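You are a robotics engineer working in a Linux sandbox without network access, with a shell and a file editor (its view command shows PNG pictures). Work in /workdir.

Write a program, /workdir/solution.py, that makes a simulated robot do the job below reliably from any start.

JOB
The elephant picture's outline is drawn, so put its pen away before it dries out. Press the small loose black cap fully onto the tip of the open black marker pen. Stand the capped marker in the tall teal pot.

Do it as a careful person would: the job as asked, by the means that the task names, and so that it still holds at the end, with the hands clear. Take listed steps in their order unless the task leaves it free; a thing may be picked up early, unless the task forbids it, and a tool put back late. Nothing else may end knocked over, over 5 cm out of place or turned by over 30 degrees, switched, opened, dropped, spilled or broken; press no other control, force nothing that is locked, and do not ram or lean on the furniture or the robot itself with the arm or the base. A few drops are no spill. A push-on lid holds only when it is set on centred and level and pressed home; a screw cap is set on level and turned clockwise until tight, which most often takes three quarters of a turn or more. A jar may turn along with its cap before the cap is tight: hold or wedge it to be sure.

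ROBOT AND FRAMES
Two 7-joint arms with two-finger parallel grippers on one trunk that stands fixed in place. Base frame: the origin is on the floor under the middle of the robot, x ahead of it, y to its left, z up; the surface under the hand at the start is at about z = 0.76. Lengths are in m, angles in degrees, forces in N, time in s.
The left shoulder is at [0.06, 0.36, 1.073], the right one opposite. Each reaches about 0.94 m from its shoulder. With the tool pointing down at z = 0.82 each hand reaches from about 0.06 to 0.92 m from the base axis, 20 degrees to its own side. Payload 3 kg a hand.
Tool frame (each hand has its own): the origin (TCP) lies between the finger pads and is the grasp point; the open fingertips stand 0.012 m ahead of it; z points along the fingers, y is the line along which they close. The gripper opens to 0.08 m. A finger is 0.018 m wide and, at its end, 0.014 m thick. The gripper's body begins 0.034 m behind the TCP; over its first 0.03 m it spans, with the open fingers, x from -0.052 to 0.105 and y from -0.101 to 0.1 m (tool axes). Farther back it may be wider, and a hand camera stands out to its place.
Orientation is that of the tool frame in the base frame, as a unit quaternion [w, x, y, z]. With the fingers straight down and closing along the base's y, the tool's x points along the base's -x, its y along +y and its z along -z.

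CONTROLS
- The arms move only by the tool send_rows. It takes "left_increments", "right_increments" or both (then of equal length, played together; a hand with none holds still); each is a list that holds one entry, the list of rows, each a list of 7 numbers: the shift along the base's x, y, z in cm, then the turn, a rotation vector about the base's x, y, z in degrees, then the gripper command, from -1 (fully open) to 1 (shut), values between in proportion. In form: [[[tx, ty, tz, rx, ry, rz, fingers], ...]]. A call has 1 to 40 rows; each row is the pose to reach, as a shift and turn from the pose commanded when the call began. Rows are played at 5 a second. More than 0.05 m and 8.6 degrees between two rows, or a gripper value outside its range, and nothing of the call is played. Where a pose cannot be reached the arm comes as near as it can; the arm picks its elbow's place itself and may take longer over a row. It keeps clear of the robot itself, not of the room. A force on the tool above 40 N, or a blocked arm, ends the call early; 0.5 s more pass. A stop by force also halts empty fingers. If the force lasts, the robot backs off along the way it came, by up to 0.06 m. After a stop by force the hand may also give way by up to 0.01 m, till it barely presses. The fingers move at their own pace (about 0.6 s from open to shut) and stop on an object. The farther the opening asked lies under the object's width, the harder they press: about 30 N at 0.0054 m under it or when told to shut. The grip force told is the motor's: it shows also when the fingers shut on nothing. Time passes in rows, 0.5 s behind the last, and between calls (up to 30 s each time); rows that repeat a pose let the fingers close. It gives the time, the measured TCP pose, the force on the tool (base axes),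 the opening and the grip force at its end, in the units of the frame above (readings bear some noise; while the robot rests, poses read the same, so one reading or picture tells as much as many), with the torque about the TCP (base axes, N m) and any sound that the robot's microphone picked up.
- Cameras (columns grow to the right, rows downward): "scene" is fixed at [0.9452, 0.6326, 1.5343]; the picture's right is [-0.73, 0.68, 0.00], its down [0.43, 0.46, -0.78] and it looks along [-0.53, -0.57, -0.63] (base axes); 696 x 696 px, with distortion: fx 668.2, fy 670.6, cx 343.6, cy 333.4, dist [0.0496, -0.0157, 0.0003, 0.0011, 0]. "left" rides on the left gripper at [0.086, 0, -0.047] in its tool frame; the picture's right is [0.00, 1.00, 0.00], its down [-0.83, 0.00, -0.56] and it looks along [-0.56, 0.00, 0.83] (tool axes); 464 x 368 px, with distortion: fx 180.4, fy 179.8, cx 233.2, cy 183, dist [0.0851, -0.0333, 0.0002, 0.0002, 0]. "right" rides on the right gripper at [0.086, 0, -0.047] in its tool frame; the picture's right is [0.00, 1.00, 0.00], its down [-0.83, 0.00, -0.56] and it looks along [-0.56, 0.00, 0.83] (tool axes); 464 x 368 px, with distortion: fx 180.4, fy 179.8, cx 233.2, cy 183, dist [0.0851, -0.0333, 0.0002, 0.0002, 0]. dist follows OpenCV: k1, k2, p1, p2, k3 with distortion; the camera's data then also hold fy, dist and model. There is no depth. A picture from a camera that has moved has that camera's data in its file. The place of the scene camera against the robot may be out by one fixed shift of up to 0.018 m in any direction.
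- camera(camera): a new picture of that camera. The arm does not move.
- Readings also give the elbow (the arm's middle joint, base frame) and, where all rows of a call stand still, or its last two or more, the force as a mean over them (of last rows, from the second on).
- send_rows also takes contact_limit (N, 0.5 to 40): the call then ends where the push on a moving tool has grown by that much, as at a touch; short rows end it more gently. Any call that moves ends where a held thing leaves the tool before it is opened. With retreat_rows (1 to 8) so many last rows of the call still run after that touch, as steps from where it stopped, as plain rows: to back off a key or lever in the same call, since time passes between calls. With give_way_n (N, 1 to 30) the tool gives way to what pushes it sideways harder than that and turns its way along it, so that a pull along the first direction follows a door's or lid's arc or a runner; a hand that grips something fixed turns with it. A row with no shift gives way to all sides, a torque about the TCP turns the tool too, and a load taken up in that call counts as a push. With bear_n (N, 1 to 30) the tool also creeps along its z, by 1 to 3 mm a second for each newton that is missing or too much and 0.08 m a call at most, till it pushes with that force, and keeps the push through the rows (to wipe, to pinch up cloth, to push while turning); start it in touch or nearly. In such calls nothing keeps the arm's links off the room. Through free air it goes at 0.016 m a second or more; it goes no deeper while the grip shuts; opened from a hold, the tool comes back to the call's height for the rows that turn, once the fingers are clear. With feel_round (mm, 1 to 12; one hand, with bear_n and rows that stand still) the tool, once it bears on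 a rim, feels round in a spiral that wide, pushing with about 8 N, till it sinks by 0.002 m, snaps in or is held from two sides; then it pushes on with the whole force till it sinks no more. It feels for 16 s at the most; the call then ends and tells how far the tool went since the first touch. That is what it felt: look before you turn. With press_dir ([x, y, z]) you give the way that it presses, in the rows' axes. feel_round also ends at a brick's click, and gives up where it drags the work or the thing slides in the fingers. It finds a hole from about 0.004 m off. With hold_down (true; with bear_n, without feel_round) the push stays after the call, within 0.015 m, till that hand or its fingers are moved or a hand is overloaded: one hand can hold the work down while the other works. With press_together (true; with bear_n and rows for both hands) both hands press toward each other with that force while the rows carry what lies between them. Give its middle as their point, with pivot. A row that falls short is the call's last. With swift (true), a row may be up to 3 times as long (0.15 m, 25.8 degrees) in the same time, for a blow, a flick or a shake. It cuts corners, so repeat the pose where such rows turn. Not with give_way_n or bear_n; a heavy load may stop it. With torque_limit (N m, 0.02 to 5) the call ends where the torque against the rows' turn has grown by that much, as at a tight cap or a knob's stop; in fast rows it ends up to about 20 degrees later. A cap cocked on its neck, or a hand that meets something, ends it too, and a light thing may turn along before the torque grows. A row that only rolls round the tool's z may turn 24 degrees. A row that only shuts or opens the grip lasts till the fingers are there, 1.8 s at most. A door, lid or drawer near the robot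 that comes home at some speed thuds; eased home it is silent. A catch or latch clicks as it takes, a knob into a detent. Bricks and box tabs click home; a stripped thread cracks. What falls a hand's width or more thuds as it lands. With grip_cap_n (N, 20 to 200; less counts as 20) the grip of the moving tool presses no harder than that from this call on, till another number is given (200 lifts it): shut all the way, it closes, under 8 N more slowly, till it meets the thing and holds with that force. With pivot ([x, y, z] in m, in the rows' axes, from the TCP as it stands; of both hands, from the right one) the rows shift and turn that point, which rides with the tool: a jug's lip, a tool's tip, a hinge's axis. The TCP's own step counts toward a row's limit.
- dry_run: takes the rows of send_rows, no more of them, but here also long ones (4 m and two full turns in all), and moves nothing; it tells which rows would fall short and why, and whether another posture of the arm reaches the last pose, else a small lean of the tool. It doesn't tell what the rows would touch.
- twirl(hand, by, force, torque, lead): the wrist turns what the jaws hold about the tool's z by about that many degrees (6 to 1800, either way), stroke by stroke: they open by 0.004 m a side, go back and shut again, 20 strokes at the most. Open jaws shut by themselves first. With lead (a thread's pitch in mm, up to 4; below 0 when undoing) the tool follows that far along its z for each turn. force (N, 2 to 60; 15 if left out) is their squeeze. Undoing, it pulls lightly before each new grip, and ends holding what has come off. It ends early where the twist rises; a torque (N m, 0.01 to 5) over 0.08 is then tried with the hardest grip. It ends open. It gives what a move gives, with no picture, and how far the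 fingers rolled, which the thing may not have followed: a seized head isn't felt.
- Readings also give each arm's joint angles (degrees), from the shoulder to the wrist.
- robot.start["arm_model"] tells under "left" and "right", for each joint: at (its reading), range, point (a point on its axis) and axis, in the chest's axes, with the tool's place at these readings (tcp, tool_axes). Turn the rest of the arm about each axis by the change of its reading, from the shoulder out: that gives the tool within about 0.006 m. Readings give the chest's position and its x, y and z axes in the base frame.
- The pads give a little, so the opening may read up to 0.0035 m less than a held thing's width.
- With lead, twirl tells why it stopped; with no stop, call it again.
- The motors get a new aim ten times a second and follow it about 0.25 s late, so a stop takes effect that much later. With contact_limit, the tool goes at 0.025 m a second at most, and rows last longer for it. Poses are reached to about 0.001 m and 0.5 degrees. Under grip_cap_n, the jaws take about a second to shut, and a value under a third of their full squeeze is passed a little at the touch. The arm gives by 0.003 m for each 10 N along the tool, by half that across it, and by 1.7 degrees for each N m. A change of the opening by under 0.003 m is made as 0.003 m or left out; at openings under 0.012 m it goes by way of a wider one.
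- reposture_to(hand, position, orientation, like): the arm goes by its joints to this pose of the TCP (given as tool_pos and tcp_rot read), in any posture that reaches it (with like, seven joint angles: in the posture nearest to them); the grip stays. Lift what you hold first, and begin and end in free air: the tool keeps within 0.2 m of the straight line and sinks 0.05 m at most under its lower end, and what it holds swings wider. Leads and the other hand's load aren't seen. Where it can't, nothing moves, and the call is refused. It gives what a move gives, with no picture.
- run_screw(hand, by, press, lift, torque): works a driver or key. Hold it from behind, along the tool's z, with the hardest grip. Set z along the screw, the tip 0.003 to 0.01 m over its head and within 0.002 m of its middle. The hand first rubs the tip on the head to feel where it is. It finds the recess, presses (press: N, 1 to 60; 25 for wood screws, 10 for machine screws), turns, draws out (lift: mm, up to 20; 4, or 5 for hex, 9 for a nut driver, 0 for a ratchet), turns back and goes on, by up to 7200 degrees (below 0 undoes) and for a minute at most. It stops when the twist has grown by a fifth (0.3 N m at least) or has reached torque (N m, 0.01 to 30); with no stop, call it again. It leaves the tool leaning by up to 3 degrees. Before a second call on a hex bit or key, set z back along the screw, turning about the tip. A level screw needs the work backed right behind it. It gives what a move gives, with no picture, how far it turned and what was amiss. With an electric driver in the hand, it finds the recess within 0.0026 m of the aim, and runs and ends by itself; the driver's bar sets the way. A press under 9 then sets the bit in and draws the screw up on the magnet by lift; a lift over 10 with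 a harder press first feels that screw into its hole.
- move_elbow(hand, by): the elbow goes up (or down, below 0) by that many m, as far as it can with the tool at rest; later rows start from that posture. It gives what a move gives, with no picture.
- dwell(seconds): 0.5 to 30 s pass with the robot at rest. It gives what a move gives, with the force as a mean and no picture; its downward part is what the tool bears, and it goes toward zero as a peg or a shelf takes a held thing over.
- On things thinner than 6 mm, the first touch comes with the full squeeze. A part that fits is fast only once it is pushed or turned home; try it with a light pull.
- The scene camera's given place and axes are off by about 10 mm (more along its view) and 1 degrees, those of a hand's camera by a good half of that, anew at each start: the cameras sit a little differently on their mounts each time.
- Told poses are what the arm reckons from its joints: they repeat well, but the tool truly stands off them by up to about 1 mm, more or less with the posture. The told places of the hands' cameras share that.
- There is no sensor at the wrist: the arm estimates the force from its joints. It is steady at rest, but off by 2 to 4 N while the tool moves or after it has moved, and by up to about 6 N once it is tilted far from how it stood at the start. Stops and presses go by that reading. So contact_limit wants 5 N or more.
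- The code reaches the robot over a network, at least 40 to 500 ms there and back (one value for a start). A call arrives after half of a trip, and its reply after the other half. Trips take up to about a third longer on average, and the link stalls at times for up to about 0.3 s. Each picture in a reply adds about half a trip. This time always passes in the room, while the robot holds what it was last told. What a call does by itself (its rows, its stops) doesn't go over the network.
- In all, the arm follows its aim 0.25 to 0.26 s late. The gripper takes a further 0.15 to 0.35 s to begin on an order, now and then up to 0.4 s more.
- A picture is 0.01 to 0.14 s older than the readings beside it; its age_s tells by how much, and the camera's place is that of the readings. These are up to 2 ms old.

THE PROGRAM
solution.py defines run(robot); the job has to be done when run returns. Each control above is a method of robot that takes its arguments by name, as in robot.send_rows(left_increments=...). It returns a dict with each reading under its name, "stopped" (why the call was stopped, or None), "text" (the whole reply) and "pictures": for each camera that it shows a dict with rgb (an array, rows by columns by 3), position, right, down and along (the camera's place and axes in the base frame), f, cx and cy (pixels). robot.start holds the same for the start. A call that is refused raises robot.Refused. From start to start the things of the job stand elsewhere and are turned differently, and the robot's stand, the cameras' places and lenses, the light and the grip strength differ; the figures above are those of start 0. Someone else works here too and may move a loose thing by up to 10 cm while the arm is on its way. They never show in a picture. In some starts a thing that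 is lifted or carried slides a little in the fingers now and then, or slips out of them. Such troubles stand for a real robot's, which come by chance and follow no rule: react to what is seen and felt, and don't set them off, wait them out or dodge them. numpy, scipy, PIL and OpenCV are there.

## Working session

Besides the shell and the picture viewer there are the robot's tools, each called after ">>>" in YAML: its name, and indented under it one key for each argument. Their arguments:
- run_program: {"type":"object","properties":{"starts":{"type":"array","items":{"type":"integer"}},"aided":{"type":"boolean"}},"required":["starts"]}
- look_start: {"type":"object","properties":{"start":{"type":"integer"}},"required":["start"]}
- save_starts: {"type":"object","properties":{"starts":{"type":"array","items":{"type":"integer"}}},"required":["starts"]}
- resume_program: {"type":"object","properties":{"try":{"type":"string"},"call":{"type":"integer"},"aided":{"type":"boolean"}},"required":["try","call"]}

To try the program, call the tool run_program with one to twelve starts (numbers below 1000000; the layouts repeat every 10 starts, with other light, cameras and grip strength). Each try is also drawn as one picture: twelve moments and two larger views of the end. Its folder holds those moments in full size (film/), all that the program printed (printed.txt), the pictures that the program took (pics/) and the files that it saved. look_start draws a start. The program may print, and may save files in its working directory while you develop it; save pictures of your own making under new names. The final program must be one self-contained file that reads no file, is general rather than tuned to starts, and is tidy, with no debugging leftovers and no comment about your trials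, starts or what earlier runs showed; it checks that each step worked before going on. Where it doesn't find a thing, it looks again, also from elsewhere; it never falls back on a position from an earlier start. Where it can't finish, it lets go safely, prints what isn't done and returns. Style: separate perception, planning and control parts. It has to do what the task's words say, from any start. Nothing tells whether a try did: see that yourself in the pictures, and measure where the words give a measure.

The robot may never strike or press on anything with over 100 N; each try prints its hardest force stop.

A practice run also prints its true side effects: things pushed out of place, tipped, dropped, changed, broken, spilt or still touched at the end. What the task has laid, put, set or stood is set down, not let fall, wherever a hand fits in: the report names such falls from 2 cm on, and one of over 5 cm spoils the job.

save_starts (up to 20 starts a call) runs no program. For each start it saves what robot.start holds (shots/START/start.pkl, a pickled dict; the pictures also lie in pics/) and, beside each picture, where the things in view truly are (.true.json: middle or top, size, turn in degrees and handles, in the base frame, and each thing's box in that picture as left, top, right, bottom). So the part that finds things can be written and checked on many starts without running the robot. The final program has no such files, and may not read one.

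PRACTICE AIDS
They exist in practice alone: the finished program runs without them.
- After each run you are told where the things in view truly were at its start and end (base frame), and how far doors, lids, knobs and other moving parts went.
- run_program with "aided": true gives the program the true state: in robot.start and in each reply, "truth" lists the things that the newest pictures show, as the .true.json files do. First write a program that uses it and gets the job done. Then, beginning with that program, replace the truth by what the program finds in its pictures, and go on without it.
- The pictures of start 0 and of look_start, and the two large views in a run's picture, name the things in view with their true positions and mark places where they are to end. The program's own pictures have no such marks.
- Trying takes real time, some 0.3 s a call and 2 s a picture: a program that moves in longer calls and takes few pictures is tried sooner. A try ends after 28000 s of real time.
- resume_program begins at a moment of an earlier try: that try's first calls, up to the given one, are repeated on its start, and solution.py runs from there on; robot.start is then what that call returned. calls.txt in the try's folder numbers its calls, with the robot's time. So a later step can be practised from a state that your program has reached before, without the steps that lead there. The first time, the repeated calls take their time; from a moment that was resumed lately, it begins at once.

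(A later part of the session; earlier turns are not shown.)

>>> run_program:
  starts: [902019,911001,911006,912003]
  aided: true

```text
start 902019: the program ran to its end; ended at 365 s after 208 calls; force stops 0; side effects: none; picture: runs/014_start902019/film.png
truly, at the start (base frame, m): marker pen middle [0.793, -0.179, 0.765], turned 75.0 degrees; brush pot middle [0.497, 0.032, 0.81], turned -135.0 degrees; marker cap middle [0.62, -0.139, 0.781], turned -90.0 degrees; stick-on mirror middle [0.682, 0.019, 0.762], turned -90.0 degrees; blank board middle [0.73, 0.26, 0.762], turned -97.0 degrees; stick-on mirror middle [0.709, 0.024, 0.762], turned -90.0 degrees; flat paintbrush middle [0.718, -0.403, 0.767], turned 45.0 degrees; backing card middle [0.7, 0.0, 0.76], turned -78.0 degrees; stick-on mirror middle [0.691, -0.024, 0.762], turned -90.0 degrees; stick-on mirror middle [0.718, -0.019, 0.762], turned -90.0 degrees; tape roll middle [0.68, -0.487, 0.763], turned 96.0 degrees
truly, at the end (base frame, m): marker pen middle [0.504, 0.013, 0.83], turned 92.0 degrees; brush pot middle [0.498, 0.032, 0.81], turned -143.0 degrees; marker cap middle [0.682, 0.41, 0.766], turned 92.0 degrees; tape roll middle [0.68, -0.487, 0.763], turned 96.0 degrees; marker cap middle [0.692, 0.384, 0.766], turned 85.0 degrees; flat paintbrush middle [0.718, -0.403, 0.767], turned 45.0 degrees; red marker pen middle [0.735, 0.412, 0.766], turned 92.0 degrees; eraser middle [0.67, -0.6, 0.766], turned -65.0 degrees; blue marker pen middle [0.745, 0.38, 0.766], turned 85.0 degrees; pencil middle [0.784, -0.492, 0.763], turned -14.0 degrees; blank board middle [0.73, 0.26, 0.762], turned -97.0 degrees; elephant picture middle [0.781, -0.321, 0.762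], turned -107.0 degrees; mixing cup middle [0.8, -0.545, 0.776], turned -90.0 degrees; paint jar lid middle [0.822, -0.277, 0.77], turned -90.0 degrees; paint jar middle [0.808, -0.227, 0.779], turned -118.0 degrees; marker cap middle [0.507, -0.001, 0.881], turned 88.0 degrees
Trying again: the cap slipped out of the fingers.
Trying again: the fingers met the pot's rim.
Trying again: the pot is no longer where it was.
Done: the capped marker stands in the teal pot.

start 911001: the program ran to its end; ended at 356 s after 196 calls; force stops 0; side effects: none; picture: runs/014_start911001/film.png
truly, at the start (base frame, m): marker pen middle [0.743, -0.129, 0.765], turned 75.0 degrees; brush pot middle [0.516, 0.341, 0.81], turned 19.0 degrees; marker cap middle [0.57, -0.089, 0.781], turned -90.0 degrees; stick-on mirror middle [0.641, 0.026, 0.762], turned -90.0 degrees; stick-on mirror middle [0.668, 0.031, 0.762], turned -90.0 degrees; paint jar middle [0.758, -0.177, 0.779], turned -118.0 degrees; backing card middle [0.65, 0.05, 0.76], turned -78.0 degrees
truly, at the end (base frame, m): marker pen middle [0.518, 0.391, 0.83], turned 132.0 degrees; brush pot middle [0.502, 0.401, 0.81], turned 23.0 degrees; marker cap middle [0.53, 0.382, 0.881], turned 123.0 degrees; tape roll middle [0.63, -0.437, 0.763], turned 96.0 degrees; marker cap middle [0.632, 0.46, 0.766], turned 92.0 degrees; marker cap middle [0.642, 0.434, 0.766], turned 85.0 degrees; eraser middle [0.62, -0.55, 0.766], turned -65.0 degrees; flat paintbrush middle [0.668, -0.353, 0.767], turned 45.0 degrees; red marker pen middle [0.685, 0.462, 0.766], turned 92.0 degrees; blue marker pen middle [0.695, 0.43, 0.766], turned 85.0 degrees; blank board middle [0.68, 0.31, 0.762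], turned -97.0 degrees; pencil middle [0.734, -0.442, 0.763], turned -14.0 degrees; mixing cup middle [0.75, -0.495, 0.776], turned -90.0 degrees; elephant picture middle [0.731, -0.271, 0.762], turned -107.0 degrees; paint jar lid middle [0.772, -0.227, 0.77], turned -90.0 degrees; rinsing glass middle [0.85, -0.505, 0.803], turned -90.0 degrees
truly, parts that move: painting turntable turns from 0 (shut) to 360 (open) degrees: 0 at the start, 0 to 0 on the way, 0 at the end; dryer switch slides from 0 (shut) to 16 (open) mm: -0 at the start, -0 to -0 on the way, -0 at the end
Trying again: the cap slipped out of the fingers.
Done: the capped marker stands in the teal pot.

start 911006: the program ran to its end; ended at 393 s after 216 calls; force stops 0; side effects: none; picture: runs/014_start911006/film.png
truly, at the start (base frame, m): marker pen middle [0.693, -0.13, 0.765], turned 75.0 degrees; brush pot middle [0.423, 0.087, 0.81], turned 177.0 degrees; flat paintbrush middle [0.618, -0.354, 0.767], turned 45.0 degrees; stick-on mirror middle [0.582, 0.068, 0.762], turned -90.0 degrees; tape roll middle [0.58, -0.437, 0.763], turned 96.0 degrees; stick-on mirror middle [0.609, 0.074, 0.762], turned -90.0 degrees; blank board middle [0.63, 0.31, 0.762], turned -97.0 degrees; backing card middle [0.6, 0.05, 0.76], turned -78.0 degrees; stick-on mirror middle [0.591, 0.025, 0.762], turned -90.0 degrees; marker cap middle [0.52, -0.089, 0.781], turned -90.0 degrees; stick-on mirror middle [0.618, 0.031, 0.762], turned -90.0 degrees; elephant picture middle [0.681, -0.271, 0.762], turned -107.0 degrees; pencil middle [0.684, -0.442, 0.763], turned -14.0 degrees; marker cap middle [0.592, 0.434, 0.766], turned 85.0 degrees; paint jar middle [0.707, -0.177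, 0.779], turned -118.0 degrees; paint jar lid middle [0.722, -0.227, 0.77], turned -90.0 degrees
truly, at the end (base frame, m): marker pen middle [0.424, 0.072, 0.83], turned 91.0 degrees; brush pot middle [0.42, 0.09, 0.81], turned 173.0 degrees; tape roll middle [0.58, -0.437, 0.763], turned 96.0 degrees; marker cap middle [0.592, 0.434, 0.766], turned 85.0 degrees; marker cap middle [0.582, 0.46, 0.766], turned 92.0 degrees; flat paintbrush middle [0.618, -0.354, 0.767], turned 45.0 degrees; eraser middle [0.57, -0.55, 0.766], turned -65.0 degrees; red marker pen middle [0.635, 0.462, 0.766], turned 92.0 degrees; blue marker pen middle [0.645, 0.43, 0.766], turned 85.0 degrees; pencil middle [0.684, -0.442, 0.763], turned -14.0 degrees; blank board middle [0.63, 0.31, 0.762], turned -97.0 degrees; mixing cup middle [0.7, -0.495, 0.776], turned -90.0 degrees; elephant picture middle [0.681, -0.271, 0.762], turned -107.0 degrees; rinsing glass middle [0.8, -0.505, 0.803], turned -90.0 degrees; paint jar lid middle [0.722, -0.227, 0.77], turned -90.0 degrees; dryer switch middle [0.726, -0.685, 0.81], slid to -0.0 (shut 0.0, open 0.016)
truly, parts that move: dryer switch slides from 0 (shut) to 16 (open) mm: -0 at the start, -0 to -0 on the way, -0 at the end
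Trying again: the cap slipped out of the fingers.
Trying again: the fingers met the pot's rim.
Trying again: the pot is no longer where it was.
Done: the capped marker stands in the teal pot.

start 912003: the program ran to its end; ended at 160 s after 92 calls; force stops 0; side effects: none; picture: runs/014_start912003/film.png
truly, at the start (base frame, m): marker pen middle [0.743, -0.13, 0.765], turned 75.0 degrees; brush pot middle [0.514, 0.216, 0.81], turned -124.0 degrees; marker cap middle [0.57, -0.089, 0.781], turned -90.0 degrees; blank board middle [0.68, 0.31, 0.762], turned -97.0 degrees; stick-on mirror middle [0.632, 0.068, 0.762], turned -90.0 degrees; stick-on mirror middle [0.659, 0.074, 0.762], turned -90.0 degrees; paint jar middle [0.757, -0.177, 0.779], turned -118.0 degrees; marker cap middle [0.642, 0.434, 0.766], turned 85.0 degrees; backing card middle [0.65, 0.05, 0.76], turned -78.0 degrees; flat paintbrush middle [0.668, -0.354, 0.767], turned 45.0 degrees; elephant picture middle [0.731, -0.271, 0.762], turned -107.0 degrees; stick-on mirror middle [0.641, 0.025, 0.762], turned -90.0 degrees; marker cap middle [0.632, 0.46, 0.766], turned 92.0 degrees; stick-on mirror middle [0.668, 0.031, 0.762], turned -90.0 degrees; paint jar lid middle [0.772, -0.227, 0.77], turned -90.0 degrees; blue marker pen middle [0.695, 0.43, 0.766], turned 85.0 degrees
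truly, at the end (base frame, m): marker pen middle [0.614, 0.254, 0.77], turned 91.0 degrees; brush pot middle [0.514, 0.216, 0.81], turned -124.0 degrees; tape roll middle [0.63, -0.437, 0.763], turned 96.0 degrees; marker cap middle [0.632, 0.46, 0.766], turned 92.0 degrees; marker cap middle [0.642, 0.434, 0.766], turned 85.0 degrees; eraser middle [0.62, -0.55, 0.766], turned -65.0 degrees; flat paintbrush middle [0.668, -0.354, 0.767], turned 45.0 degrees; red marker pen middle [0.685, 0.462, 0.766], turned 92.0 degrees; blue marker pen middle [0.695, 0.43, 0.766], turned 85.0 degrees; blank board middle [0.68, 0.31, 0.762], turned -97.0 degrees; pencil middle [0.734, -0.442, 0.763], turned -14.0 degrees; marker cap middle [0.667, 0.255, 0.771], turned -89.0 degrees; mixing cup middle [0.75, -0.495, 0.776], turned -90.0 degrees; elephant picture middle [0.731, -0.271, 0.762], turned -107.0 degrees; paint jar lid middle [0.772, -0.227, 0.77], turned -90.0 degrees; rinsing glass middle [0.85, -0.505, 0.803], turned -90.0 degrees
Trying again: the capped marker slipped out of the fingers.
Done: the capped marker stands in the teal pot.
```

```bash
cd /workdir; ls runs | tail -20; wc -l src/*.py; cat runs/014_start912003/dev.txt | tail -60; cat runs/014_start912003/printed.txt
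```

```text
010_start6
010_start8
010_start9
011_start901000
011_start902001
011_start903002
011_start904003
011_start905004
011_start906005
012_start906005
012_start907006
012_start908007
012_start909008
012_start910009
013_start902019
013_start910009
014_start902019
014_start911001
014_start911006
014_start912003
  161 src/a_head.py
  150 src/b_view.py
  449 src/c_rod.py
  338 src/d_plan.py
  129 src/e_ctrl.py
  515 src/f_job.py
   68 src/z_dev.py
   53 src/z_fault.py
   22 src/z_mouth.py
 1885 total
/workdir/runs/014_start912003
[0.0] > survey
[1.3] < survey (([0.5, 0.2, 0.9]), {'pen': ([[ 743.5, -130.8,764.6], [ 680.1,453.7,764.8]]), 'cap': ([[570.5, -90.5, 780.9], [537.8, 217.6, 765.3], [743.9, 415.1, 765.2]]), 'capped marker': ([], dtype=float64)}, [([-4.1,2.8,6.1]), ([-1.2,5.8,0.3])])
[1.3] > inspect pen [ 743.5 -130.8  764.6]
[16.9] < inspect pen [ 744.2 -130.6  764.9] ax [-55.   16.    0.2]
[16.9] > hover
[21.2] < hover ('right', 'pen [ 744.4 -130.3  764.5] ax [-55.   16.1   0.2]', 'yaw', 164)
[21.2] > pick right
   call 28.1 ['right'] dict_keys(['contact_limit']) stopped in row 7 (right hand): the force on the tool changed by as much as was asked; the  [] [array([ 740.6, -128.5,  772.8])]
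[32.8] < pick [('pen [-4.1 -0.   8.9] ax [57.3 -0.  -0.2]', 0.0092)]
   call 40.7 ['right'] dict_keys(['contact_limit']) stopped in row 6 (right hand): the force on the tool changed by as much as was asked; the  [] [array([696.1, -42.3, 773.6])]
[44.3] > inspect pen [700.  -40.  764.8]
[49.1] < inspect pen [698.9 -40.4 765.2] ax [-51.6 -25.    0.2]
[49.1] > hover
[53.2] < hover ('right', 'pen [698.5 -39.7 765.5] ax [-51.5 -25.    0.2]', 'yaw', -154)
[53.2] > pick right
   call 60.2 ['right'] dict_keys(['contact_limit']) stopped in row 7 (right hand): the force on the tool changed by as much as was asked; the  [] [array([718.8, -30.2, 772.9])]
[64.9] < pick [('pen [22.5  0.   7.4] ax [57.3 -0.  -0.4]', 0.0092)]
[64.9] > inspect cap [570.5 -90.5 780.9]
[80.1] < inspect cap [570.3 -90.3 780.5] ax [  0.2  -0.  -57.3]
[80.1] > hover
[86.3] < hover ('left', 'cap [570.4 -89.8 781.1] ax [ -0.    0.  -57.3]', 'yaw', 60)
[86.3] > pick left
[95.5] < pick [('cap [0.3 0.  9.5] ax [ 0.1 -0.  57.3]', 0.0115), ('pen [22.5  0.   7.4] ax [57.3 -0.  -0.4]', 0.0092)]
[95.5] > meet
[101.3] > gauge
   fit_held pen [22.5  0.   7.4] ax [57.3 -0.  -0.4] -> pen [21.8  0.7  9.7] ax [57.3  0.4 -0.3] 0.86
   fit_held cap [0.3 0.  9.5] ax [ 0.1 -0.  57.3] -> cap [ 1.4  0.4 12. ] ax [-0.4 -0.1 57.3] 1.0
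[107.1] < gauge ['cap [ 1.4  0.4 12. ] ax [-0.4 -0.1 57.3]', 'pen [21.8  0.7  9.7] ax [57.3  0.4 -0.3]']
[107.1] > slide_on
   call 111.6 ['left'] dict_keys(['contact_limit']) stopped in row 11 (left hand): the force on the tool changed by as much as was asked; the  [] [array([ 591. , -153.9,  968.5])]
   call 118.2 ['left'] dict_keys(['bear_n', 'feel_round', 'press_dir']) stopped in row 10 (left hand): it sank and bears again, or is held from two sides; the com [] [array([ 599.6, -163.3,  955.8])]
[118.2] < slide_on None depth 32.2 F 2.2 -0.1 grip 36.5 37.2
[118.2] > press
   push 5.1 -2.3
   push 7.4 -4.4
   push 9.6 -6.2
   push 12.7 -9.6
   push 16.0 -12.0
   push 17.2 -13.6
   push 19.5 -15.7
   call 126.7 ['left'] dict_keys([])  ['heard: snap'] [array([ 603.7, -168.4,  951.6])]
[126.7] < press None depth 33.7 F 19.5 -15.7 grip 37.6 37.3
[126.7] > relax
[128.3] < relax None depth 33.6 F 7.2 -6.0 grip 36.8 36.7
[128.3] > pass_on
[131.5] > stand_in_pot
[131.5] > measure_marker
   fit_held capped marker [ 1.   0.3 65. ] ax [  0.4   0.1 -57.3] -> capped marker [ 3.5 -0.2 56.6] ax [ -0.1   0.3 -57.3] 1.0
[139.9] < measure_marker capped marker [ 3.5 -0.2 65. ] ax [ -0.1   0.3 -57.3]
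   FAULT beside pot
   call 147.0 ['left'] dict_keys([])  ['heard: thud'] [array([579.4, 252.9, 920.3])]
[149.0] ! stand_in_pot: the capped marker slipped out of the fingers
   NOTE the capped marker slipped out of the fingers
[149.0] > check_marker
   in_pot 0.79
   in_pot 0.82
[154.9] < check_marker True
Trying again: the capped marker slipped out of the fingers.
Done: the capped marker stands in the teal pot.
```

```bash
cd /workdir; cat src/a_head.py src/b_view.py src/c_rod.py
```

```text
"""Press the loose cap onto the open black marker and stand the marker in the teal pot.

The right hand holds the pen across its fingers, the left hand holds the cap along
them; the two are joined in the air and the left hand stands the marker in the pot.

Parts: geometry, perception, planning, control, the job.  Units: m, degrees, N.
"""
from dataclasses import dataclass
from functools import partial
from itertools import product

import cv2
import numpy as np
from scipy.ndimage import map_coordinates
from scipy.optimize import least_squares
from scipy.spatial.transform import Rotation

MM = 0.001
TABLE = 0.76
WHOLE_TABLE = (np.array([0.6, 0.0]), 0.65)      # middle and half width of where things may be
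UP = np.array([0.0, 0.0, 1.0])
TOOL_X, TOOL_Y, TOOL_Z = np.eye(3)
HANDS = ("left", "right")
PEN_HAND, CAP_HAND = "right", "left"


# ======================================================================== geometry

def unit(v):
    v = np.asarray(v, float)
    return v / np.maximum(np.linalg.norm(v, axis=-1, keepdims=True), 1e-12)


def length(v):
    return float(np.linalg.norm(v))


def turn(rotvec):
    return Rotation.from_rotvec(np.array(rotvec, float), degrees=True).as_matrix()


def rotvec_of(matrix):
    return Rotation.from_matrix(matrix).as_rotvec(degrees=True)


def angle_between(a, b):
    return float(np.degrees(np.arccos(np.clip(unit(a) @ unit(b), -1, 1))))


def swing(a, b):
    """The shortest turn, as a rotation vector, that takes direction a to b."""
    return unit(np.cross(a, b)) * angle_between(a, b)


def heading(azimuth, elevation=0.0):
    az, el = np.radians(azimuth), np.radians(elevation)
    return np.stack([np.cos(az) * np.cos(el), np.sin(az) * np.cos(el), np.sin(el) + 0 * az], axis=-1)


def azimuth_of(v):
    return float(np.degrees(np.arctan2(v[1], v[0])))


def frame(z, x):
    """Axes with the given z, and x as near as can be to the given one."""
    z = unit(z)
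    x = unit(x - z * (z @ x))
    return np.column_stack([x, np.cross(z, x), z])


def at_height(point, z):
    return np.array([point[0], point[1], z])


@dataclass
class Pose:
    p: np.ndarray
    R: np.ndarray

    def __mul__(self, other):
        return Pose(self.apply(other.p), self.R @ other.R)

    def apply(self, points):
        return points @ self.R.T + self.p

    def inverse(self):
        return Pose(-self.p @ self.R, self.R.T)

    def shifted(self, by):
        return Pose(self.p + by, self.R)

    def at_height(self, z):
        return Pose(at_height(self.p, z), self.R)


@dataclass(frozen=True)
class Shape:
    """The dark body of a round thing: radii at stations along its axis."""
    name: str
    stations: tuple
    radii: tuple
    plain: tuple    # the stretch that bears no label
    clip: tuple     # the stretch along which a clip may widen one side
    front: float    # station of the tip, of the mouth or of the cap's top

    def radius(self, station):
        return np.interp(station, self.stations, self.radii)


def shape_in_mm(name, profile, plain, front, clip=(0, 0)):
    parts = [*np.array(profile).T, plain, clip]
    return Shape(name, *(tuple(np.array(part) * MM) for part in parts), front * MM)


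BARREL = [(-65.5, 3.6), (-64.5, 4.1), (-60, 4.1), (-59, 4.75), (31.5, 4.75)]
PEN = shape_in_mm("pen", BARREL + [(32.5, 4.1), (46.5, 4.1), (55.5, 2.6), (56.5, 2.0)],
                  (34, 50), 65.5)
CAP = shape_in_mm("cap", [(-21, 4.3), (-19.5, 5.3), (21, 5.3)], (-16, 16), 21, clip=(-18, 18))
MARKER = shape_in_mm("capped marker", BARREL + [(32.5, 5.3), (72.5, 5.3), (74, 4.3)],
                     (36, 68), 74, clip=(35, 71))
POT = shape_in_mm("pot", [(-100, 38), (0, 38)], (0, 0), 0)
CLIP_HEIGHT = 2.8 * MM
POT_RADIUS, POT_RIM = 37 * MM, TABLE + 0.1


@dataclass(eq=False)
class Rod:
    """A shape in its place; the axis points to its front."""
    shape: Shape
    centre: np.ndarray
    axis: np.ndarray
    clip: np.ndarray = None     # the line across the axis on which a clip lies, if known

    def point(self, station):
        return self.centre + np.multiply.outer(station, self.axis)

    def moved(self, pose):
        return Rod(self.shape, pose.apply(self.centre), pose.R @ self.axis)

    def reversed(self):
        """End for end, with the dark body in the same place."""
        return Rod(self.shape, 2 * self.middle - self.centre, -self.axis, self.clip)

    @property
    def ends(self):
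        return self.point(np.array([self.shape.stations[0], self.shape.front]))

    @property
    def middle(self):
        """Of the dark body."""
        return self.point((self.shape.stations[0] + self.shape.stations[-1]) / 2)

    @property
    def front(self):
        return self.point(self.shape.front)

    @property
    def upright(self):
        return abs(self.axis[2]) > 0.7


# ====================================================================== perception

def told_pose(picture):
    axes = np.column_stack([picture["right"], picture["down"], picture["along"]])
    return Pose(np.array(picture["position"], float), Rotation.from_matrix(axes).as_matrix())


def sample(layer, pixels):
    return map_coordinates(layer, [pixels[..., 1], pixels[..., 0]], order=1, mode="nearest")


class View:
    """A picture and the pose of its camera; from a hand, also the tool's pose and opening."""

    def __init__(self, picture, camera, tool=None, opening=None):
        self.camera, self.tool, self.opening = camera, tool, opening
        self.focal = np.array([picture["f"], picture.get("fy", picture["f"])])
        self.middle = np.array([picture["cx"], picture["cy"]])
        self.distortion = picture.get("dist", [0.0] * 5)
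        rgb = cv2.GaussianBlur(picture["rgb"].astype(np.float32), (0, 0), 0.6)
        log_rgb = np.log(rgb + 10)
        red, green, blue = np.moveaxis(log_rgb, 2, 0)
        # Warm colour counts as light, so that black stands out on wood as it does on paper.
        self.light = rgb.mean(axis=2) + 1.2 * np.maximum(rgb[..., 0] - rgb[..., 2], 0)
        self.log_light = np.log(self.light + 10)
        self.paint = np.maximum(blue - np.minimum(red, green), red - green - 0.45)
        self.teal = (green + blue) / 2 - red
        self.contrast = cv2.morphologyEx(log_rgb, cv2.MORPH_GRADIENT, np.ones((5, 5))).max(axis=2)

    def lens(self, local):
        """Pixels of points that are given in the camera's axes."""
        k1, k2, p1, p2 = self.distortion[:4]
        depth = np.maximum(local[..., 2], 1e-4)
        u, v = local[..., 0] / depth, local[..., 1] / depth
        r2 = np.minimum(u * u + v * v, 3.0)
        gain = 1 + k1 * r2 + k2 * r2 * r2
        bent = np.stack([u * gain + 2 * p1 * u * v + p2 * (r2 + 2 * u * u),
                         v * gain + 2 * p2 * u * v + p1 * (r2 + 2 * v * v)], axis=-1)
        return bent * self.focal + self.middle

    def project(self, points):
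        return self.lens((points - self.camera.p) @ self.camera.R)

    def read(self, layer, points):
        return sample(layer, self.project(points))

    def pixel_size(self, points):
        return np.maximum((points - self.camera.p) @ self.camera.R[:, 2], 0.02) / self.focal[0]

    def shows(self, points, margin=2):
        """Which points lie in the picture and are clear of the camera's own fingers."""
        pixels = self.project(points)
        size = np.array(self.light.shape[::-1])
        seen = ((pixels >= margin) & (pixels <= size - 1 - margin)).all(axis=-1)
        if self.tool is None:
            return seen
        into_tool = self.tool.inverse()
        eye = into_tool.apply(self.camera.p)
        rays = into_tool.apply(points) - eye
        crossing = eye + rays * ((9 * MM - eye[0]) / np.minimum(rays[..., :1], -1e-6))
        over_tips = crossing[..., 2] > 14 * MM
        far_side = crossing[..., 1] + 0.25 * (crossing[..., 1] - eye[1])
        in_gap = np.maximum(abs(crossing[..., 1]), abs(far_side)) < self.opening / 2 - 8 * MM
        return seen & (over_tips | in_gap)

    def edges(self, pixels, normals, reach):
        """The strongest step from dark to light along each normal, and its contrast."""
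        steps = np.arange(-reach - 1, reach + 1.01, 0.25)
        profile = sample(self.light, pixels[:, None] + normals[:, None] * steps[:, None])
        rise, steps = profile[:, 8:] - profile[:, :-8], steps[4:-4]
        best, height = steps[rise.argmax(axis=1)], rise.max(axis=1)
        weight = np.maximum(rise - 0.6 * height[:, None], 0) * (abs(steps - best[:, None]) < 1.6)
        offset = weight @ steps / np.maximum(weight.sum(axis=1), 1e-9)
        return pixels + normals * offset[:, None], height * (abs(best) < reach)


def image_normals(pixels, ahead, outside):
    """Unit normals of outlines that run from pixels to ahead, pointing toward outside."""
    tangent = unit(ahead - pixels)
    outward = outside - pixels
    return unit(outward - tangent * (outward * tangent).sum(axis=-1, keepdims=True))


class HandCamera:
    """Finds where a hand's camera truly sits from the dark finger pads in its pictures."""

    # Outline of a pad in the tool's axes; y is counted from the pad's gripping face.
    PAD = np.array([[9, 2, 10.7], [9, 9.25, 10.7], [9, 9.22, -3.54],
                    [-5.8, 7.2, -5.54], [-5.8, 2, -5.54]]) * MM

    def __init__(self, picture, tool):
        self.told_mount = tool.inverse() * told_pose(picture)
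        self.mount = self.told_mount

    def view(self, picture, opening):
        tool = told_pose(picture) * self.told_mount.inverse()
        return View(picture, tool * self.mount, tool, opening)

    def _pad_outline(self, view):
        corners = self.PAD + [0, view.opening / 2, 0]
        sides = np.repeat(np.diff(corners, axis=0), 5, axis=0)
        share = np.tile(np.linspace(0.2, 0.8, 5), len(corners) - 1)[:, None]
        points = np.repeat(corners[:-1], 5, axis=0) + sides * share
        mirror = np.array([1, -1, 1])
        points, sides = np.r_[points, points * mirror], np.r_[sides, -sides * mirror]
        into_camera = self.mount.inverse()
        pixels = view.lens(into_camera.apply(points))
        tangent = unit(view.lens(into_camera.apply(points + 0.01 * sides)) - pixels)
        return points, pixels, np.column_stack([tangent[:, 1], -tangent[:, 0]])

    def _mount(self, change):
        return Pose(self.told_mount.p + change[:3] * MM, turn(change[3:]) @ self.told_mount.R)

    def calibrate(self, views):
        """Fit the mount to views of the empty hand; returns the share of the outline found."""
        self.mount = self.told_mount
        shifts = np.array(list(product(np.arange(-24, 25, 2.0), repeat=3)))
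        contrast = 0
        for view in views:
            points, _, normals = self._pad_outline(view)
            pixels = view.lens((points - self.mount.p - shifts[:, None] * MM) @ self.mount.R)
            step = (sample(view.log_light, pixels + 3 * normals)
                    - sample(view.log_light, pixels - 3 * normals))
            contrast = contrast + np.clip(step, -0.5, 0.5).mean(axis=1)
        change = np.r_[shifts[np.argmax(contrast)], 0, 0, 0]
        for reach in (4, 3, 2):
            self.mount, found = self._mount(change), []
            for view in views:
                points, pixels, normals = self._pad_outline(view)
                edges, height = view.edges(pixels, normals, reach)
                found.append((view, points[height > 12], edges[height > 12], normals[height > 12]))

            def misfit(x):
                into_camera = self._mount(x).inverse()
                return np.concatenate([((view.lens(into_camera.apply(points)) - edges) * normals)
                                       .sum(axis=1) for view, points, edges, normals in found])

            change = least_squares(lambda x: np.r_[soften(misfit(x), 0.4), x[3:] / 0.15],
                                   change).x
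        self.mount = self._mount(change)
        for view in views:
            view.camera = view.tool * self.mount
        return np.sum(abs(misfit(change)) < 0.7) / (40 * len(views))


def soften(errors, scale):
    """Residuals whose squares make a Cauchy loss."""
    return np.sign(errors) * scale * np.sqrt(np.log1p((errors / scale) ** 2))


def outline_points(eye, shape, centre, axis, stations):
    """A rod's silhouette as seen from eye: points, outward directions and directions along it.

    First come the two flanks at the stations, then five points on the rear and on the front.
    Centres and axes may be given in rows, for many poses at once.
    """
    centre, axis = centre[..., None, :], axis[..., None, :]

    def dot(a, b):
        return (a * b).sum(axis=-1, keepdims=True)

    to_eye = eye - centre - axis * dot(eye - centre, axis)
    toward = unit(to_eye)
    across = np.cross(axis, toward)
    radii = shape.radius(stations)[:, None]
    sine = np.minimum(radii / np.maximum(dot(to_eye, toward), 1e-6), 0.9)
    parts = []
    for side in (-1, 1):
        outward = side * across * np.sqrt(1 - sine ** 2) + toward * sine
        parts.append((centre + stations[:, None] * axis + radii * outward, outward, axis + 0 * outward))
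    arc = np.radians([-50, -25, 0, 25, 50])[:, None]
    for end, station in ((-1, shape.stations[0]), (1, shape.stations[-1])):
        middle = centre + station * axis
        far = np.where(end * dot(eye - middle, axis) > 0, -toward, toward)
        rim = middle + shape.radius(station) * (np.cos(arc) * far + np.sin(arc) * across)
        parts.append((rim, end * axis + 0 * rim, np.cos(arc) * across - np.sin(arc) * far))
    return [np.concatenate(part, axis=-2) for part in zip(*parts)]


def outline_stations(shape, span):
    """Stations within a span, close together near the ends."""
    first, last = shape.stations[0], shape.stations[-1]
    near_end = np.array([1, 1.7, 2.4]) * MM
    stations = np.r_[first + 0.6 * MM + near_end, np.arange(first + 5 * MM, last - 4 * MM, 2 * MM),
                     last - near_end]
    return stations[(stations >= span[0]) & (stations <= span[1])]


class Outline:
    """The edges that one view shows of a rod, looked for near the given pose."""

    def __init__(self, view, rod, bulges, reach, span):
        shape = rod.shape
        self.view, self.stations = view, outline_stations(shape, span)
        on_clip = (self.stations > shape.clip[0]) & (self.stations < shape.clip[1])
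        self.on_clip = np.r_[np.kron(np.eye(2), on_clip[:, None]), np.zeros((10, 2))]
        points, outward, along = self._points(rod, bulges)
        pixels = view.project(points)
        self.normals = image_normals(pixels, view.project(points + MM * along),
                                     view.project(points + MM * outward))
        width = 2 * max(shape.radii) / float(view.pixel_size(rod.centre))
        self.edges, height = view.edges(pixels, self.normals, min(reach, 0.6 * width + 1))
        ends = [span[0] <= shape.stations[i] <= span[1] for i in (0, -1)]
        wanted = np.r_[np.ones(2 * len(self.stations), bool), np.repeat(ends, 5)]
        self.seen = wanted & view.shows(points, margin=3)
< truncated lines 367-456 >
...wall = (max(CAP.radii) * heading(np.arange(-40, 41, 10))[:, None]
            + np.outer(np.arange(10, 18) * MM, TOOL_Z))
    body = np.percentile(view.read(view.light, place.apply(wall)), 30)
    return float(facing * np.log(0.56 * (body + 3) / (face + 3)))


def front_lead(view, rod):
    """How much more the rod's front looks like the front than its rear does; 0 if undecided.

    A pen's front is darker, having no label; without its cap it is also the narrower end.
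    """
    if rod.shape is CAP:
        return mouth_lead(view, rod)
    across = unit(np.cross(rod.axis, rod.centre - view.camera.p))
    ends = (rod, rod.reversed())
    offsets = np.arange(-8, 8.1, 0.5)[:, None, None] * MM * across

    def darkness(end, stations):
        points = end.point(stations) + offsets
        level = view.read(view.light, points)
        outside = 0.5 * (level[:3].mean(axis=0) + level[-3:].mean(axis=0))
        return np.clip(1 - level / outside, 0, 1) if view.shows(points[16]).all() else None

    tips = [darkness(end, rod.shape.stations[-1] - np.array([2, 3, 4, 5]) * MM) for end in ends]
    necks = [darkness(end, np.linspace(*rod.shape.plain, 8)) for end in ends]
    if any(part is None for part in tips + necks):
        return 0.0
    widths = [tip.sum() / max(tip.max(axis=0).mean(), 0.05) + 1 for tip in tips]
    fills = [neck[10:23].mean() + 0.02 for neck in necks]
    narrower = np.log(widths[1] / widths[0])
    return float(np.log(fills[0] / fills[1]) * 0.5 + (narrower if rod.shape is PEN else -narrower))


def resting_height(shape, upright):
    return TABLE + (-shape.stations[0] if upright else max(shape.radii))


def on_table(rod):
    """Prior for a rod that lies or stands on the table, or on something flat on it."""
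    rise = (rod.centre[2] - resting_height(rod.shape, rod.upright)) / (1.5 * MM)
    lean = rod.axis[:2] if rod.upright else [rod.axis[2], 0.0]
    return np.r_[rise, np.degrees(lean) / 0.5]


def rod_scores(view, shape, centres, axes):
    """How well the view bears out a dark rod at each of the poses, from 0 to 1."""
    first, last = shape.stations[0], shape.stations[-1]
    stations = np.linspace(first + 5 * MM, last - 4 * MM, 5 if shape is CAP else 14)
    plain = (stations >= shape.plain[0]) & (stations <= shape.plain[1])
    sight = unit(centres - view.camera.p)
    across = unit(np.cross(axes, sight))[:, None]
    middles = centres[:, None] + stations[:, None] * axes[:, None]
    radii = shape.radius(stations)[:, None]
    blur = 1.5 * view.pixel_size(centres)[:, None, None] + (3 if shape is CAP else 1.5) * MM
    seen = view.shows(middles)

    def darker(dark, light, full=0.5):
        return np.clip((light - dark) / full, 0, 1)

    core = np.stack([view.read(view.log_light, middles + k * radii * across)
                     for k in (-0.75, -0.45, 0, 0.45, 0.75)])
    darkest, both_sides = core.min(axis=0), np.maximum(core[:2].min(axis=0), core[3:].min(axis=0))
    dark = np.where(plain, np.minimum(both_sides, darkest + 0.4), darkest)
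    beside = [view.read(view.log_light, middles + k * (radii + blur) * across) for k in (-1, 1)]
    full = np.where(plain, 0.55, 0.4)
    flanks = seen * 0.5 * (darker(dark, np.minimum(*beside), full)
                           + darker(dark, np.mean(beside, axis=0), full))
    score = flanks.sum(axis=1) / np.maximum(seen.sum(axis=1), 0.8 * len(stations))
    score *= np.sqrt(flanks[:, plain].mean(axis=1))

    tone = np.median(dark[:, plain], axis=1)
    lengthwise = unit(axes - sight * (sight * axes).sum(axis=1, keepdims=True))
    slant = abs((sight * axes).sum(axis=1, keepdims=True))
    ends = []
    for sign, station in ((-1, first), (1, shape.front)):
        past = slant * shape.radius(station) + blur[:, 0] + MM
        point = centres + station * axes + sign * past * lengthwise
        ends.append(np.where(view.shows(point), darker(tone, view.read(view.log_light, point)), 0.6))
    score *= 0.3 + 0.7 * np.minimum(*ends)

    coloured = seen & (view.read(view.paint, middles) > 0.4)
    score *= np.where(coloured.sum(axis=1) > 1, 0.3, 1.0)
    if shape is not CAP:
        label = darker(tone[:, None], core[1:4].max(axis=0))[:, ~plain].mean(axis=1)
        score *= 0.65 + 0.35 * np.minimum(2 * label, 1)
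    return score


def likeness(view, rod):
    """How well a fitted rod agrees with the view in outline, colour and size, from 0 to 1."""
    shape, pixel = rod.shape, float(view.pixel_size(rod.centre))
    first, last = shape.stations[0], shape.stations[-1]
    sight = unit(rod.centre - view.camera.p)
    across = unit(np.cross(rod.axis, sight))

    def band(layer, stations, offsets):
        sideways = np.multiply.outer(np.array(offsets) * MM, across)
        return view.read(layer, rod.point(stations) + sideways[:, None])

    def darkness(stations):
        core = band(view.log_light, stations, np.linspace(-2.5, 2.5, 5)).mean(axis=0)
        beside = band(view.log_light, stations, [-8 - pixel / MM, 8 + pixel / MM]).min(axis=0)
        return np.mean((beside - core) * view.shows(rod.point(stations)))

    body, plain = np.arange(first + 4 * MM, last - 3 * MM, 2 * MM), np.linspace(*shape.plain, 16)
    colour = np.sort(band(view.paint, body, [-2.5, 0, 2.5]).max(axis=0))[-5]
    mottle = np.ptp(np.median(band(view.log_light, plain, np.linspace(-3, 3, 5)), axis=0))
    slant = abs(sight @ rod.axis)
    past = (max(shape.radii) * slant + pixel + np.array([2, 4, 6]) * MM) / np.sqrt(1.01 - slant ** 2)
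    overhang = max(darkness(first - past), darkness(last + past)) / max(darkness(plain), 0.2)

    outline = Outline(view, rod, np.zeros(2), 2 + 3 * MM / pixel, (body[0], body[-1]))
    flanks = slice(0, 2 * len(outline.stations))
    narrower = outline.misfit(rod, np.zeros(2))[flanks].reshape(2, -1).sum(axis=0) * pixel / MM
    both = outline.found[flanks].reshape(2, -1).all(axis=0)
    narrower = np.percentile(narrower[both], 30) if both.sum() > 3 else np.inf

    shifts = np.array([a * across + b * rod.axis
                       for a, b in product(range(-2, 3), (-5, -2.5, 0, 2.5, 5))]) * MM
    return float(rod_scores(view, shape, rod.centre + shifts, rod.axis + 0 * shifts).max()
                 * np.interp(colour, [0.25, 0.5], [1, 0.1])
                 * np.interp(overhang, [0.35, 0.8], [1, 0.1])
                 * np.interp(narrower, [1.2, 2.8], [1, 0.3])
                 * np.interp(mottle * (shape is not PEN), [0.45, 0.8], [1, 0.3]))


def level_grid(near, radius, step, height):
    steps = np.arange(-radius, radius, step)
    x, y = np.meshgrid(near[0] + steps, near[1] + steps, indexing="ij")
    return np.stack([x, y, np.full_like(x, height)], axis=-1)


def dark_spots(view, near, radius, height):
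    """Points at this height at which the view shows something dark and narrow."""
    points = level_grid(near, radius, 2.5 * MM, height)
    level = view.read(view.log_light, points)
    darkness = cv2.morphologyEx(level, cv2.MORPH_BLACKHAT, np.ones((15, 15)))
    hollow = level <= cv2.blur(level, (5, 5))
    sharp = (view.pixel_size(points) < 2.8 * MM) & (unit(points - view.camera.p)[..., 2] < -0.45)
    return points[(darkness > 0.35) & hollow & sharp & view.shows(points)]


def guess_rods(view, shape, near, radius):
    """Rough poses on the table around a point at which the view may show a shape."""
    postures = {PEN: [heading(np.arange(0, 360, 3))],
                MARKER: [heading(np.arange(0, 360, 3)), UP[None]],
                CAP: [heading(np.arange(0, 180, 10)), -UP[None]]}
    for ways in postures[shape]:
        height = resting_height(shape, abs(ways[0, 2]) > 0.5) + np.mean(shape.plain) * ways[0, 2]
        spots = dark_spots(view, near, radius, height)
        spots, axes = np.repeat(spots, len(ways), axis=0), np.tile(ways, (len(spots), 1))
        centres = spots - np.mean(shape.plain) * axes
        ends = [view.read(view.log_light, centres + station * axes) for station in shape.plain]
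        keep = np.maximum(*ends) < view.read(view.log_light, spots) + 0.6
        centres, axes = centres[keep], axes[keep]
        scores = np.concatenate([[]] + [rod_scores(view, shape, centres[i:i + 8000], axes[i:i + 8000])
                                        for i in range(0, len(centres), 8000)])
        scores[abs((unit(centres - view.camera.p) * axes).sum(axis=1)) > 0.95] = 0
        for _ in range(5):
            if not scores.size or scores.max() < 0.3:
                break
            best = np.argmax(scores)
            yield Rod(shape, centres[best], axes[best])
            offsets = centres - centres[best]
            along = np.clip(offsets @ axes[best], -shape.front, shape.front)
            scores[np.linalg.norm(offsets - np.outer(along, axes[best]), axis=1) < 15 * MM] = 0


def fit_on_table(view, guess):
    """The rod near a guess in one view, the right way round, as (quality, rod)."""
    rod = settle_on_table(view, guess)
    if rod.shape is not CAP and not rod.upright and front_lead(view, rod) < 0:
        rod = settle_on_table(view, rod.reversed())
    rod, (share,) = fit_rod([view], rod, on_table, (3, 2))
    if rod.shape is CAP and mouth_lead(view, rod) < 0:
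        rod = rod.reversed()
    return share * likeness(view, rod), rod


def find_rods(view, shape, near, radius):
    """What looks like the shape on the table around a point, as (quality, rod), best first."""
    found = [fit_on_table(view, guess) for guess in guess_rods(view, shape, near, radius)]
    return sorted((item for item in found if item[0] > 0.3), key=lambda item: -item[0])


def ranked_places(views, shape):
    """The distinct places at which the shape may be, those that most views agree on first."""
    found = [item for view in views for item in find_rods(view, shape, *WHOLE_TABLE)]

    def support(rod):
        return sum(quality ** 2 for quality, fellow in found
                   if length(fellow.middle - rod.middle) < 12 * MM and fellow.upright == rod.upright)

    places = []
    for rod in sorted((rod for _, rod in found), key=support, reverse=True):
        if all(length(rod.centre - better) > 0.05 for better in places):
            places.append(rod.centre)
    return places


def confirm_rod(views, found):
    """Of the rods found in the last of these close views, the one that is surely there, or None.

    One view cannot tell how a cap lies or how far off a standing thing is: two have to agree.
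    """
    confirmed = []
    for quality, rod in found:
        whole = views[-1].shows(rod.ends).all()
        if rod.shape is not CAP and not rod.upright:
            confirmed.append((quality * whole, rod))
            continue
        for pair in product(views[:-1], views[-1:]):
            agreed, shares = fit_rod(pair, rod, on_table)
            qualities = [share * likeness(view, agreed) for view, share in zip(pair, shares)]
            if whole and np.all(abs(on_table(agreed)) < 4):
                confirmed.append((np.sqrt(np.prod(qualities)), agreed))
    quality, rod = max(confirmed, key=lambda item: item[0], default=(0, None))
    return rod if quality > 0.5 else None


def fit_held(views, tool, hold, span):
    """Measure how a rod lies between the fingers, starting from how it was thought to lie.

    Returns the rod in the tool's frame and the least share of its outline that a view bore out.
    """
    into_tool, grip = tool.inverse(), -hold.centre @ hold.axis

    def between_pads(rod):
        held = rod.moved(into_tool)
        moved = held.point(grip) - hold.point(grip)
        slide = moved @ hold.axis
        return np.r_[(moved - slide * hold.axis) / (2 * MM), slide / (6 * MM),
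                     np.degrees(held.axis[1]) / 2]

    best, best_shares = hold, [0.0]
    for slide, pivot in product((0, 7 * MM, -7 * MM), (0, 7, -7, 15, -15)):
        slid = Rod(hold.shape, hold.point(slide), hold.axis)
        guess = slid.moved(tool * Pose(np.zeros(3), turn([0, pivot, 0])))
        rod, shares = fit_rod(views, guess, between_pads, (12, 6, 3, 2), span)
        if sum(shares) > sum(best_shares):
            best, best_shares = rod.moved(into_tool), shares
        if min(best_shares) > 0.7:
            break
    return best, min(best_shares)


def in_pot_score(view, pot):
    """How clearly the view shows the marker both inside the pot and above its rim, from 0 to 1."""
    feet = level_grid(pot, 0.028, 7 * MM, TABLE + 4 * MM).reshape(-1, 3)
    rims = np.concatenate([pot + heading(np.arange(0, 360, 2)) * (POT_RADIUS - inset * MM)
                           for inset in (4, 7, 10)])
    best = 0.0
    for foot in feet[np.linalg.norm((feet - pot)[:, :2], axis=1) < 0.03]:
        axes = unit(rims - foot)
        inside, above = (edge_scores(view, MARKER, foot - MARKER.stations[0] * axes, axes, span)
                         for span in ((0, 26 * MM), (40 * MM, 1)))
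        best = max(best, np.minimum(inside, above).max() / 0.7)
    return best


POT_SCORE = 0.42


def find_pot(view, near, radius):
    """The middle of the pot's rim, a thin teal ring, as (score, point)."""
    step, border = 2 * MM, 25
    points = level_grid(near, radius + border * step, step, POT_RIM)
    teal = view.read(view.teal, points)
    seen = view.shows(points) & (view.pixel_size(points) < 2.8 * MM)
    size = len(points) - 2 * border

    def around(layer, angle, distance):
        i, j = border + np.rint(heading(angle)[:2] * distance / step).astype(int)
        return layer[i:i + size, j:j + size]

    ring, inner, outer = cv2.dilate(teal, np.ones((2, 2)), anchor=(0, 0)), 0, 0
    for angle in range(0, 360, 10):
        rim, shown = around(ring, angle, POT_RADIUS), around(seen, angle, POT_RADIUS)
        inner = inner + shown * np.clip((rim - around(teal, angle, 0.75 * POT_RADIUS)) / 0.12, -1, 1)
        outer = outer + shown * np.clip((rim - around(teal, angle, 1.3 * POT_RADIUS)) / 0.25, 0, 1)
    scores = cv2.blur(np.maximum(inner, 0) * outer / 36 ** 2, (2, 2))
    i, j = np.unravel_index(np.argmax(scores), scores.shape)
    return float(scores[i, j]), points[i + border, j + border]


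def clutter(views, patches, *rods):
    """For each patch of table points, how much of it shows edges of other things than the rods.

    The newest view that shows a patch counts; a patch that none shows is taken as full.
    """
    result = np.full(len(patches), np.nan)
    for view in reversed(views):
        todo = np.flatnonzero(np.isnan(result))
        points = patches[todo]
        seen = view.shows(points) & (view.pixel_size(points) < 2.2 * MM)
        busy = np.clip((view.contrast - 0.25) / 0.5, 0, 1)
        for rod in rods:
            ends = np.clip(view.project(rod.ends), -2000, 2000).astype(int).tolist()
            width = (2 * max(rod.shape.radii) + 4 * MM) / view.pixel_size(rod.centre) + 9
            cv2.line(busy, *map(tuple, ends), 0, int(width))
        shown = seen.mean(axis=1) > 0.9
        result[todo[shown]] = (view.read(busy, points) * seen).mean(axis=1)[shown]
    return np.nan_to_num(result, nan=1.0)
```

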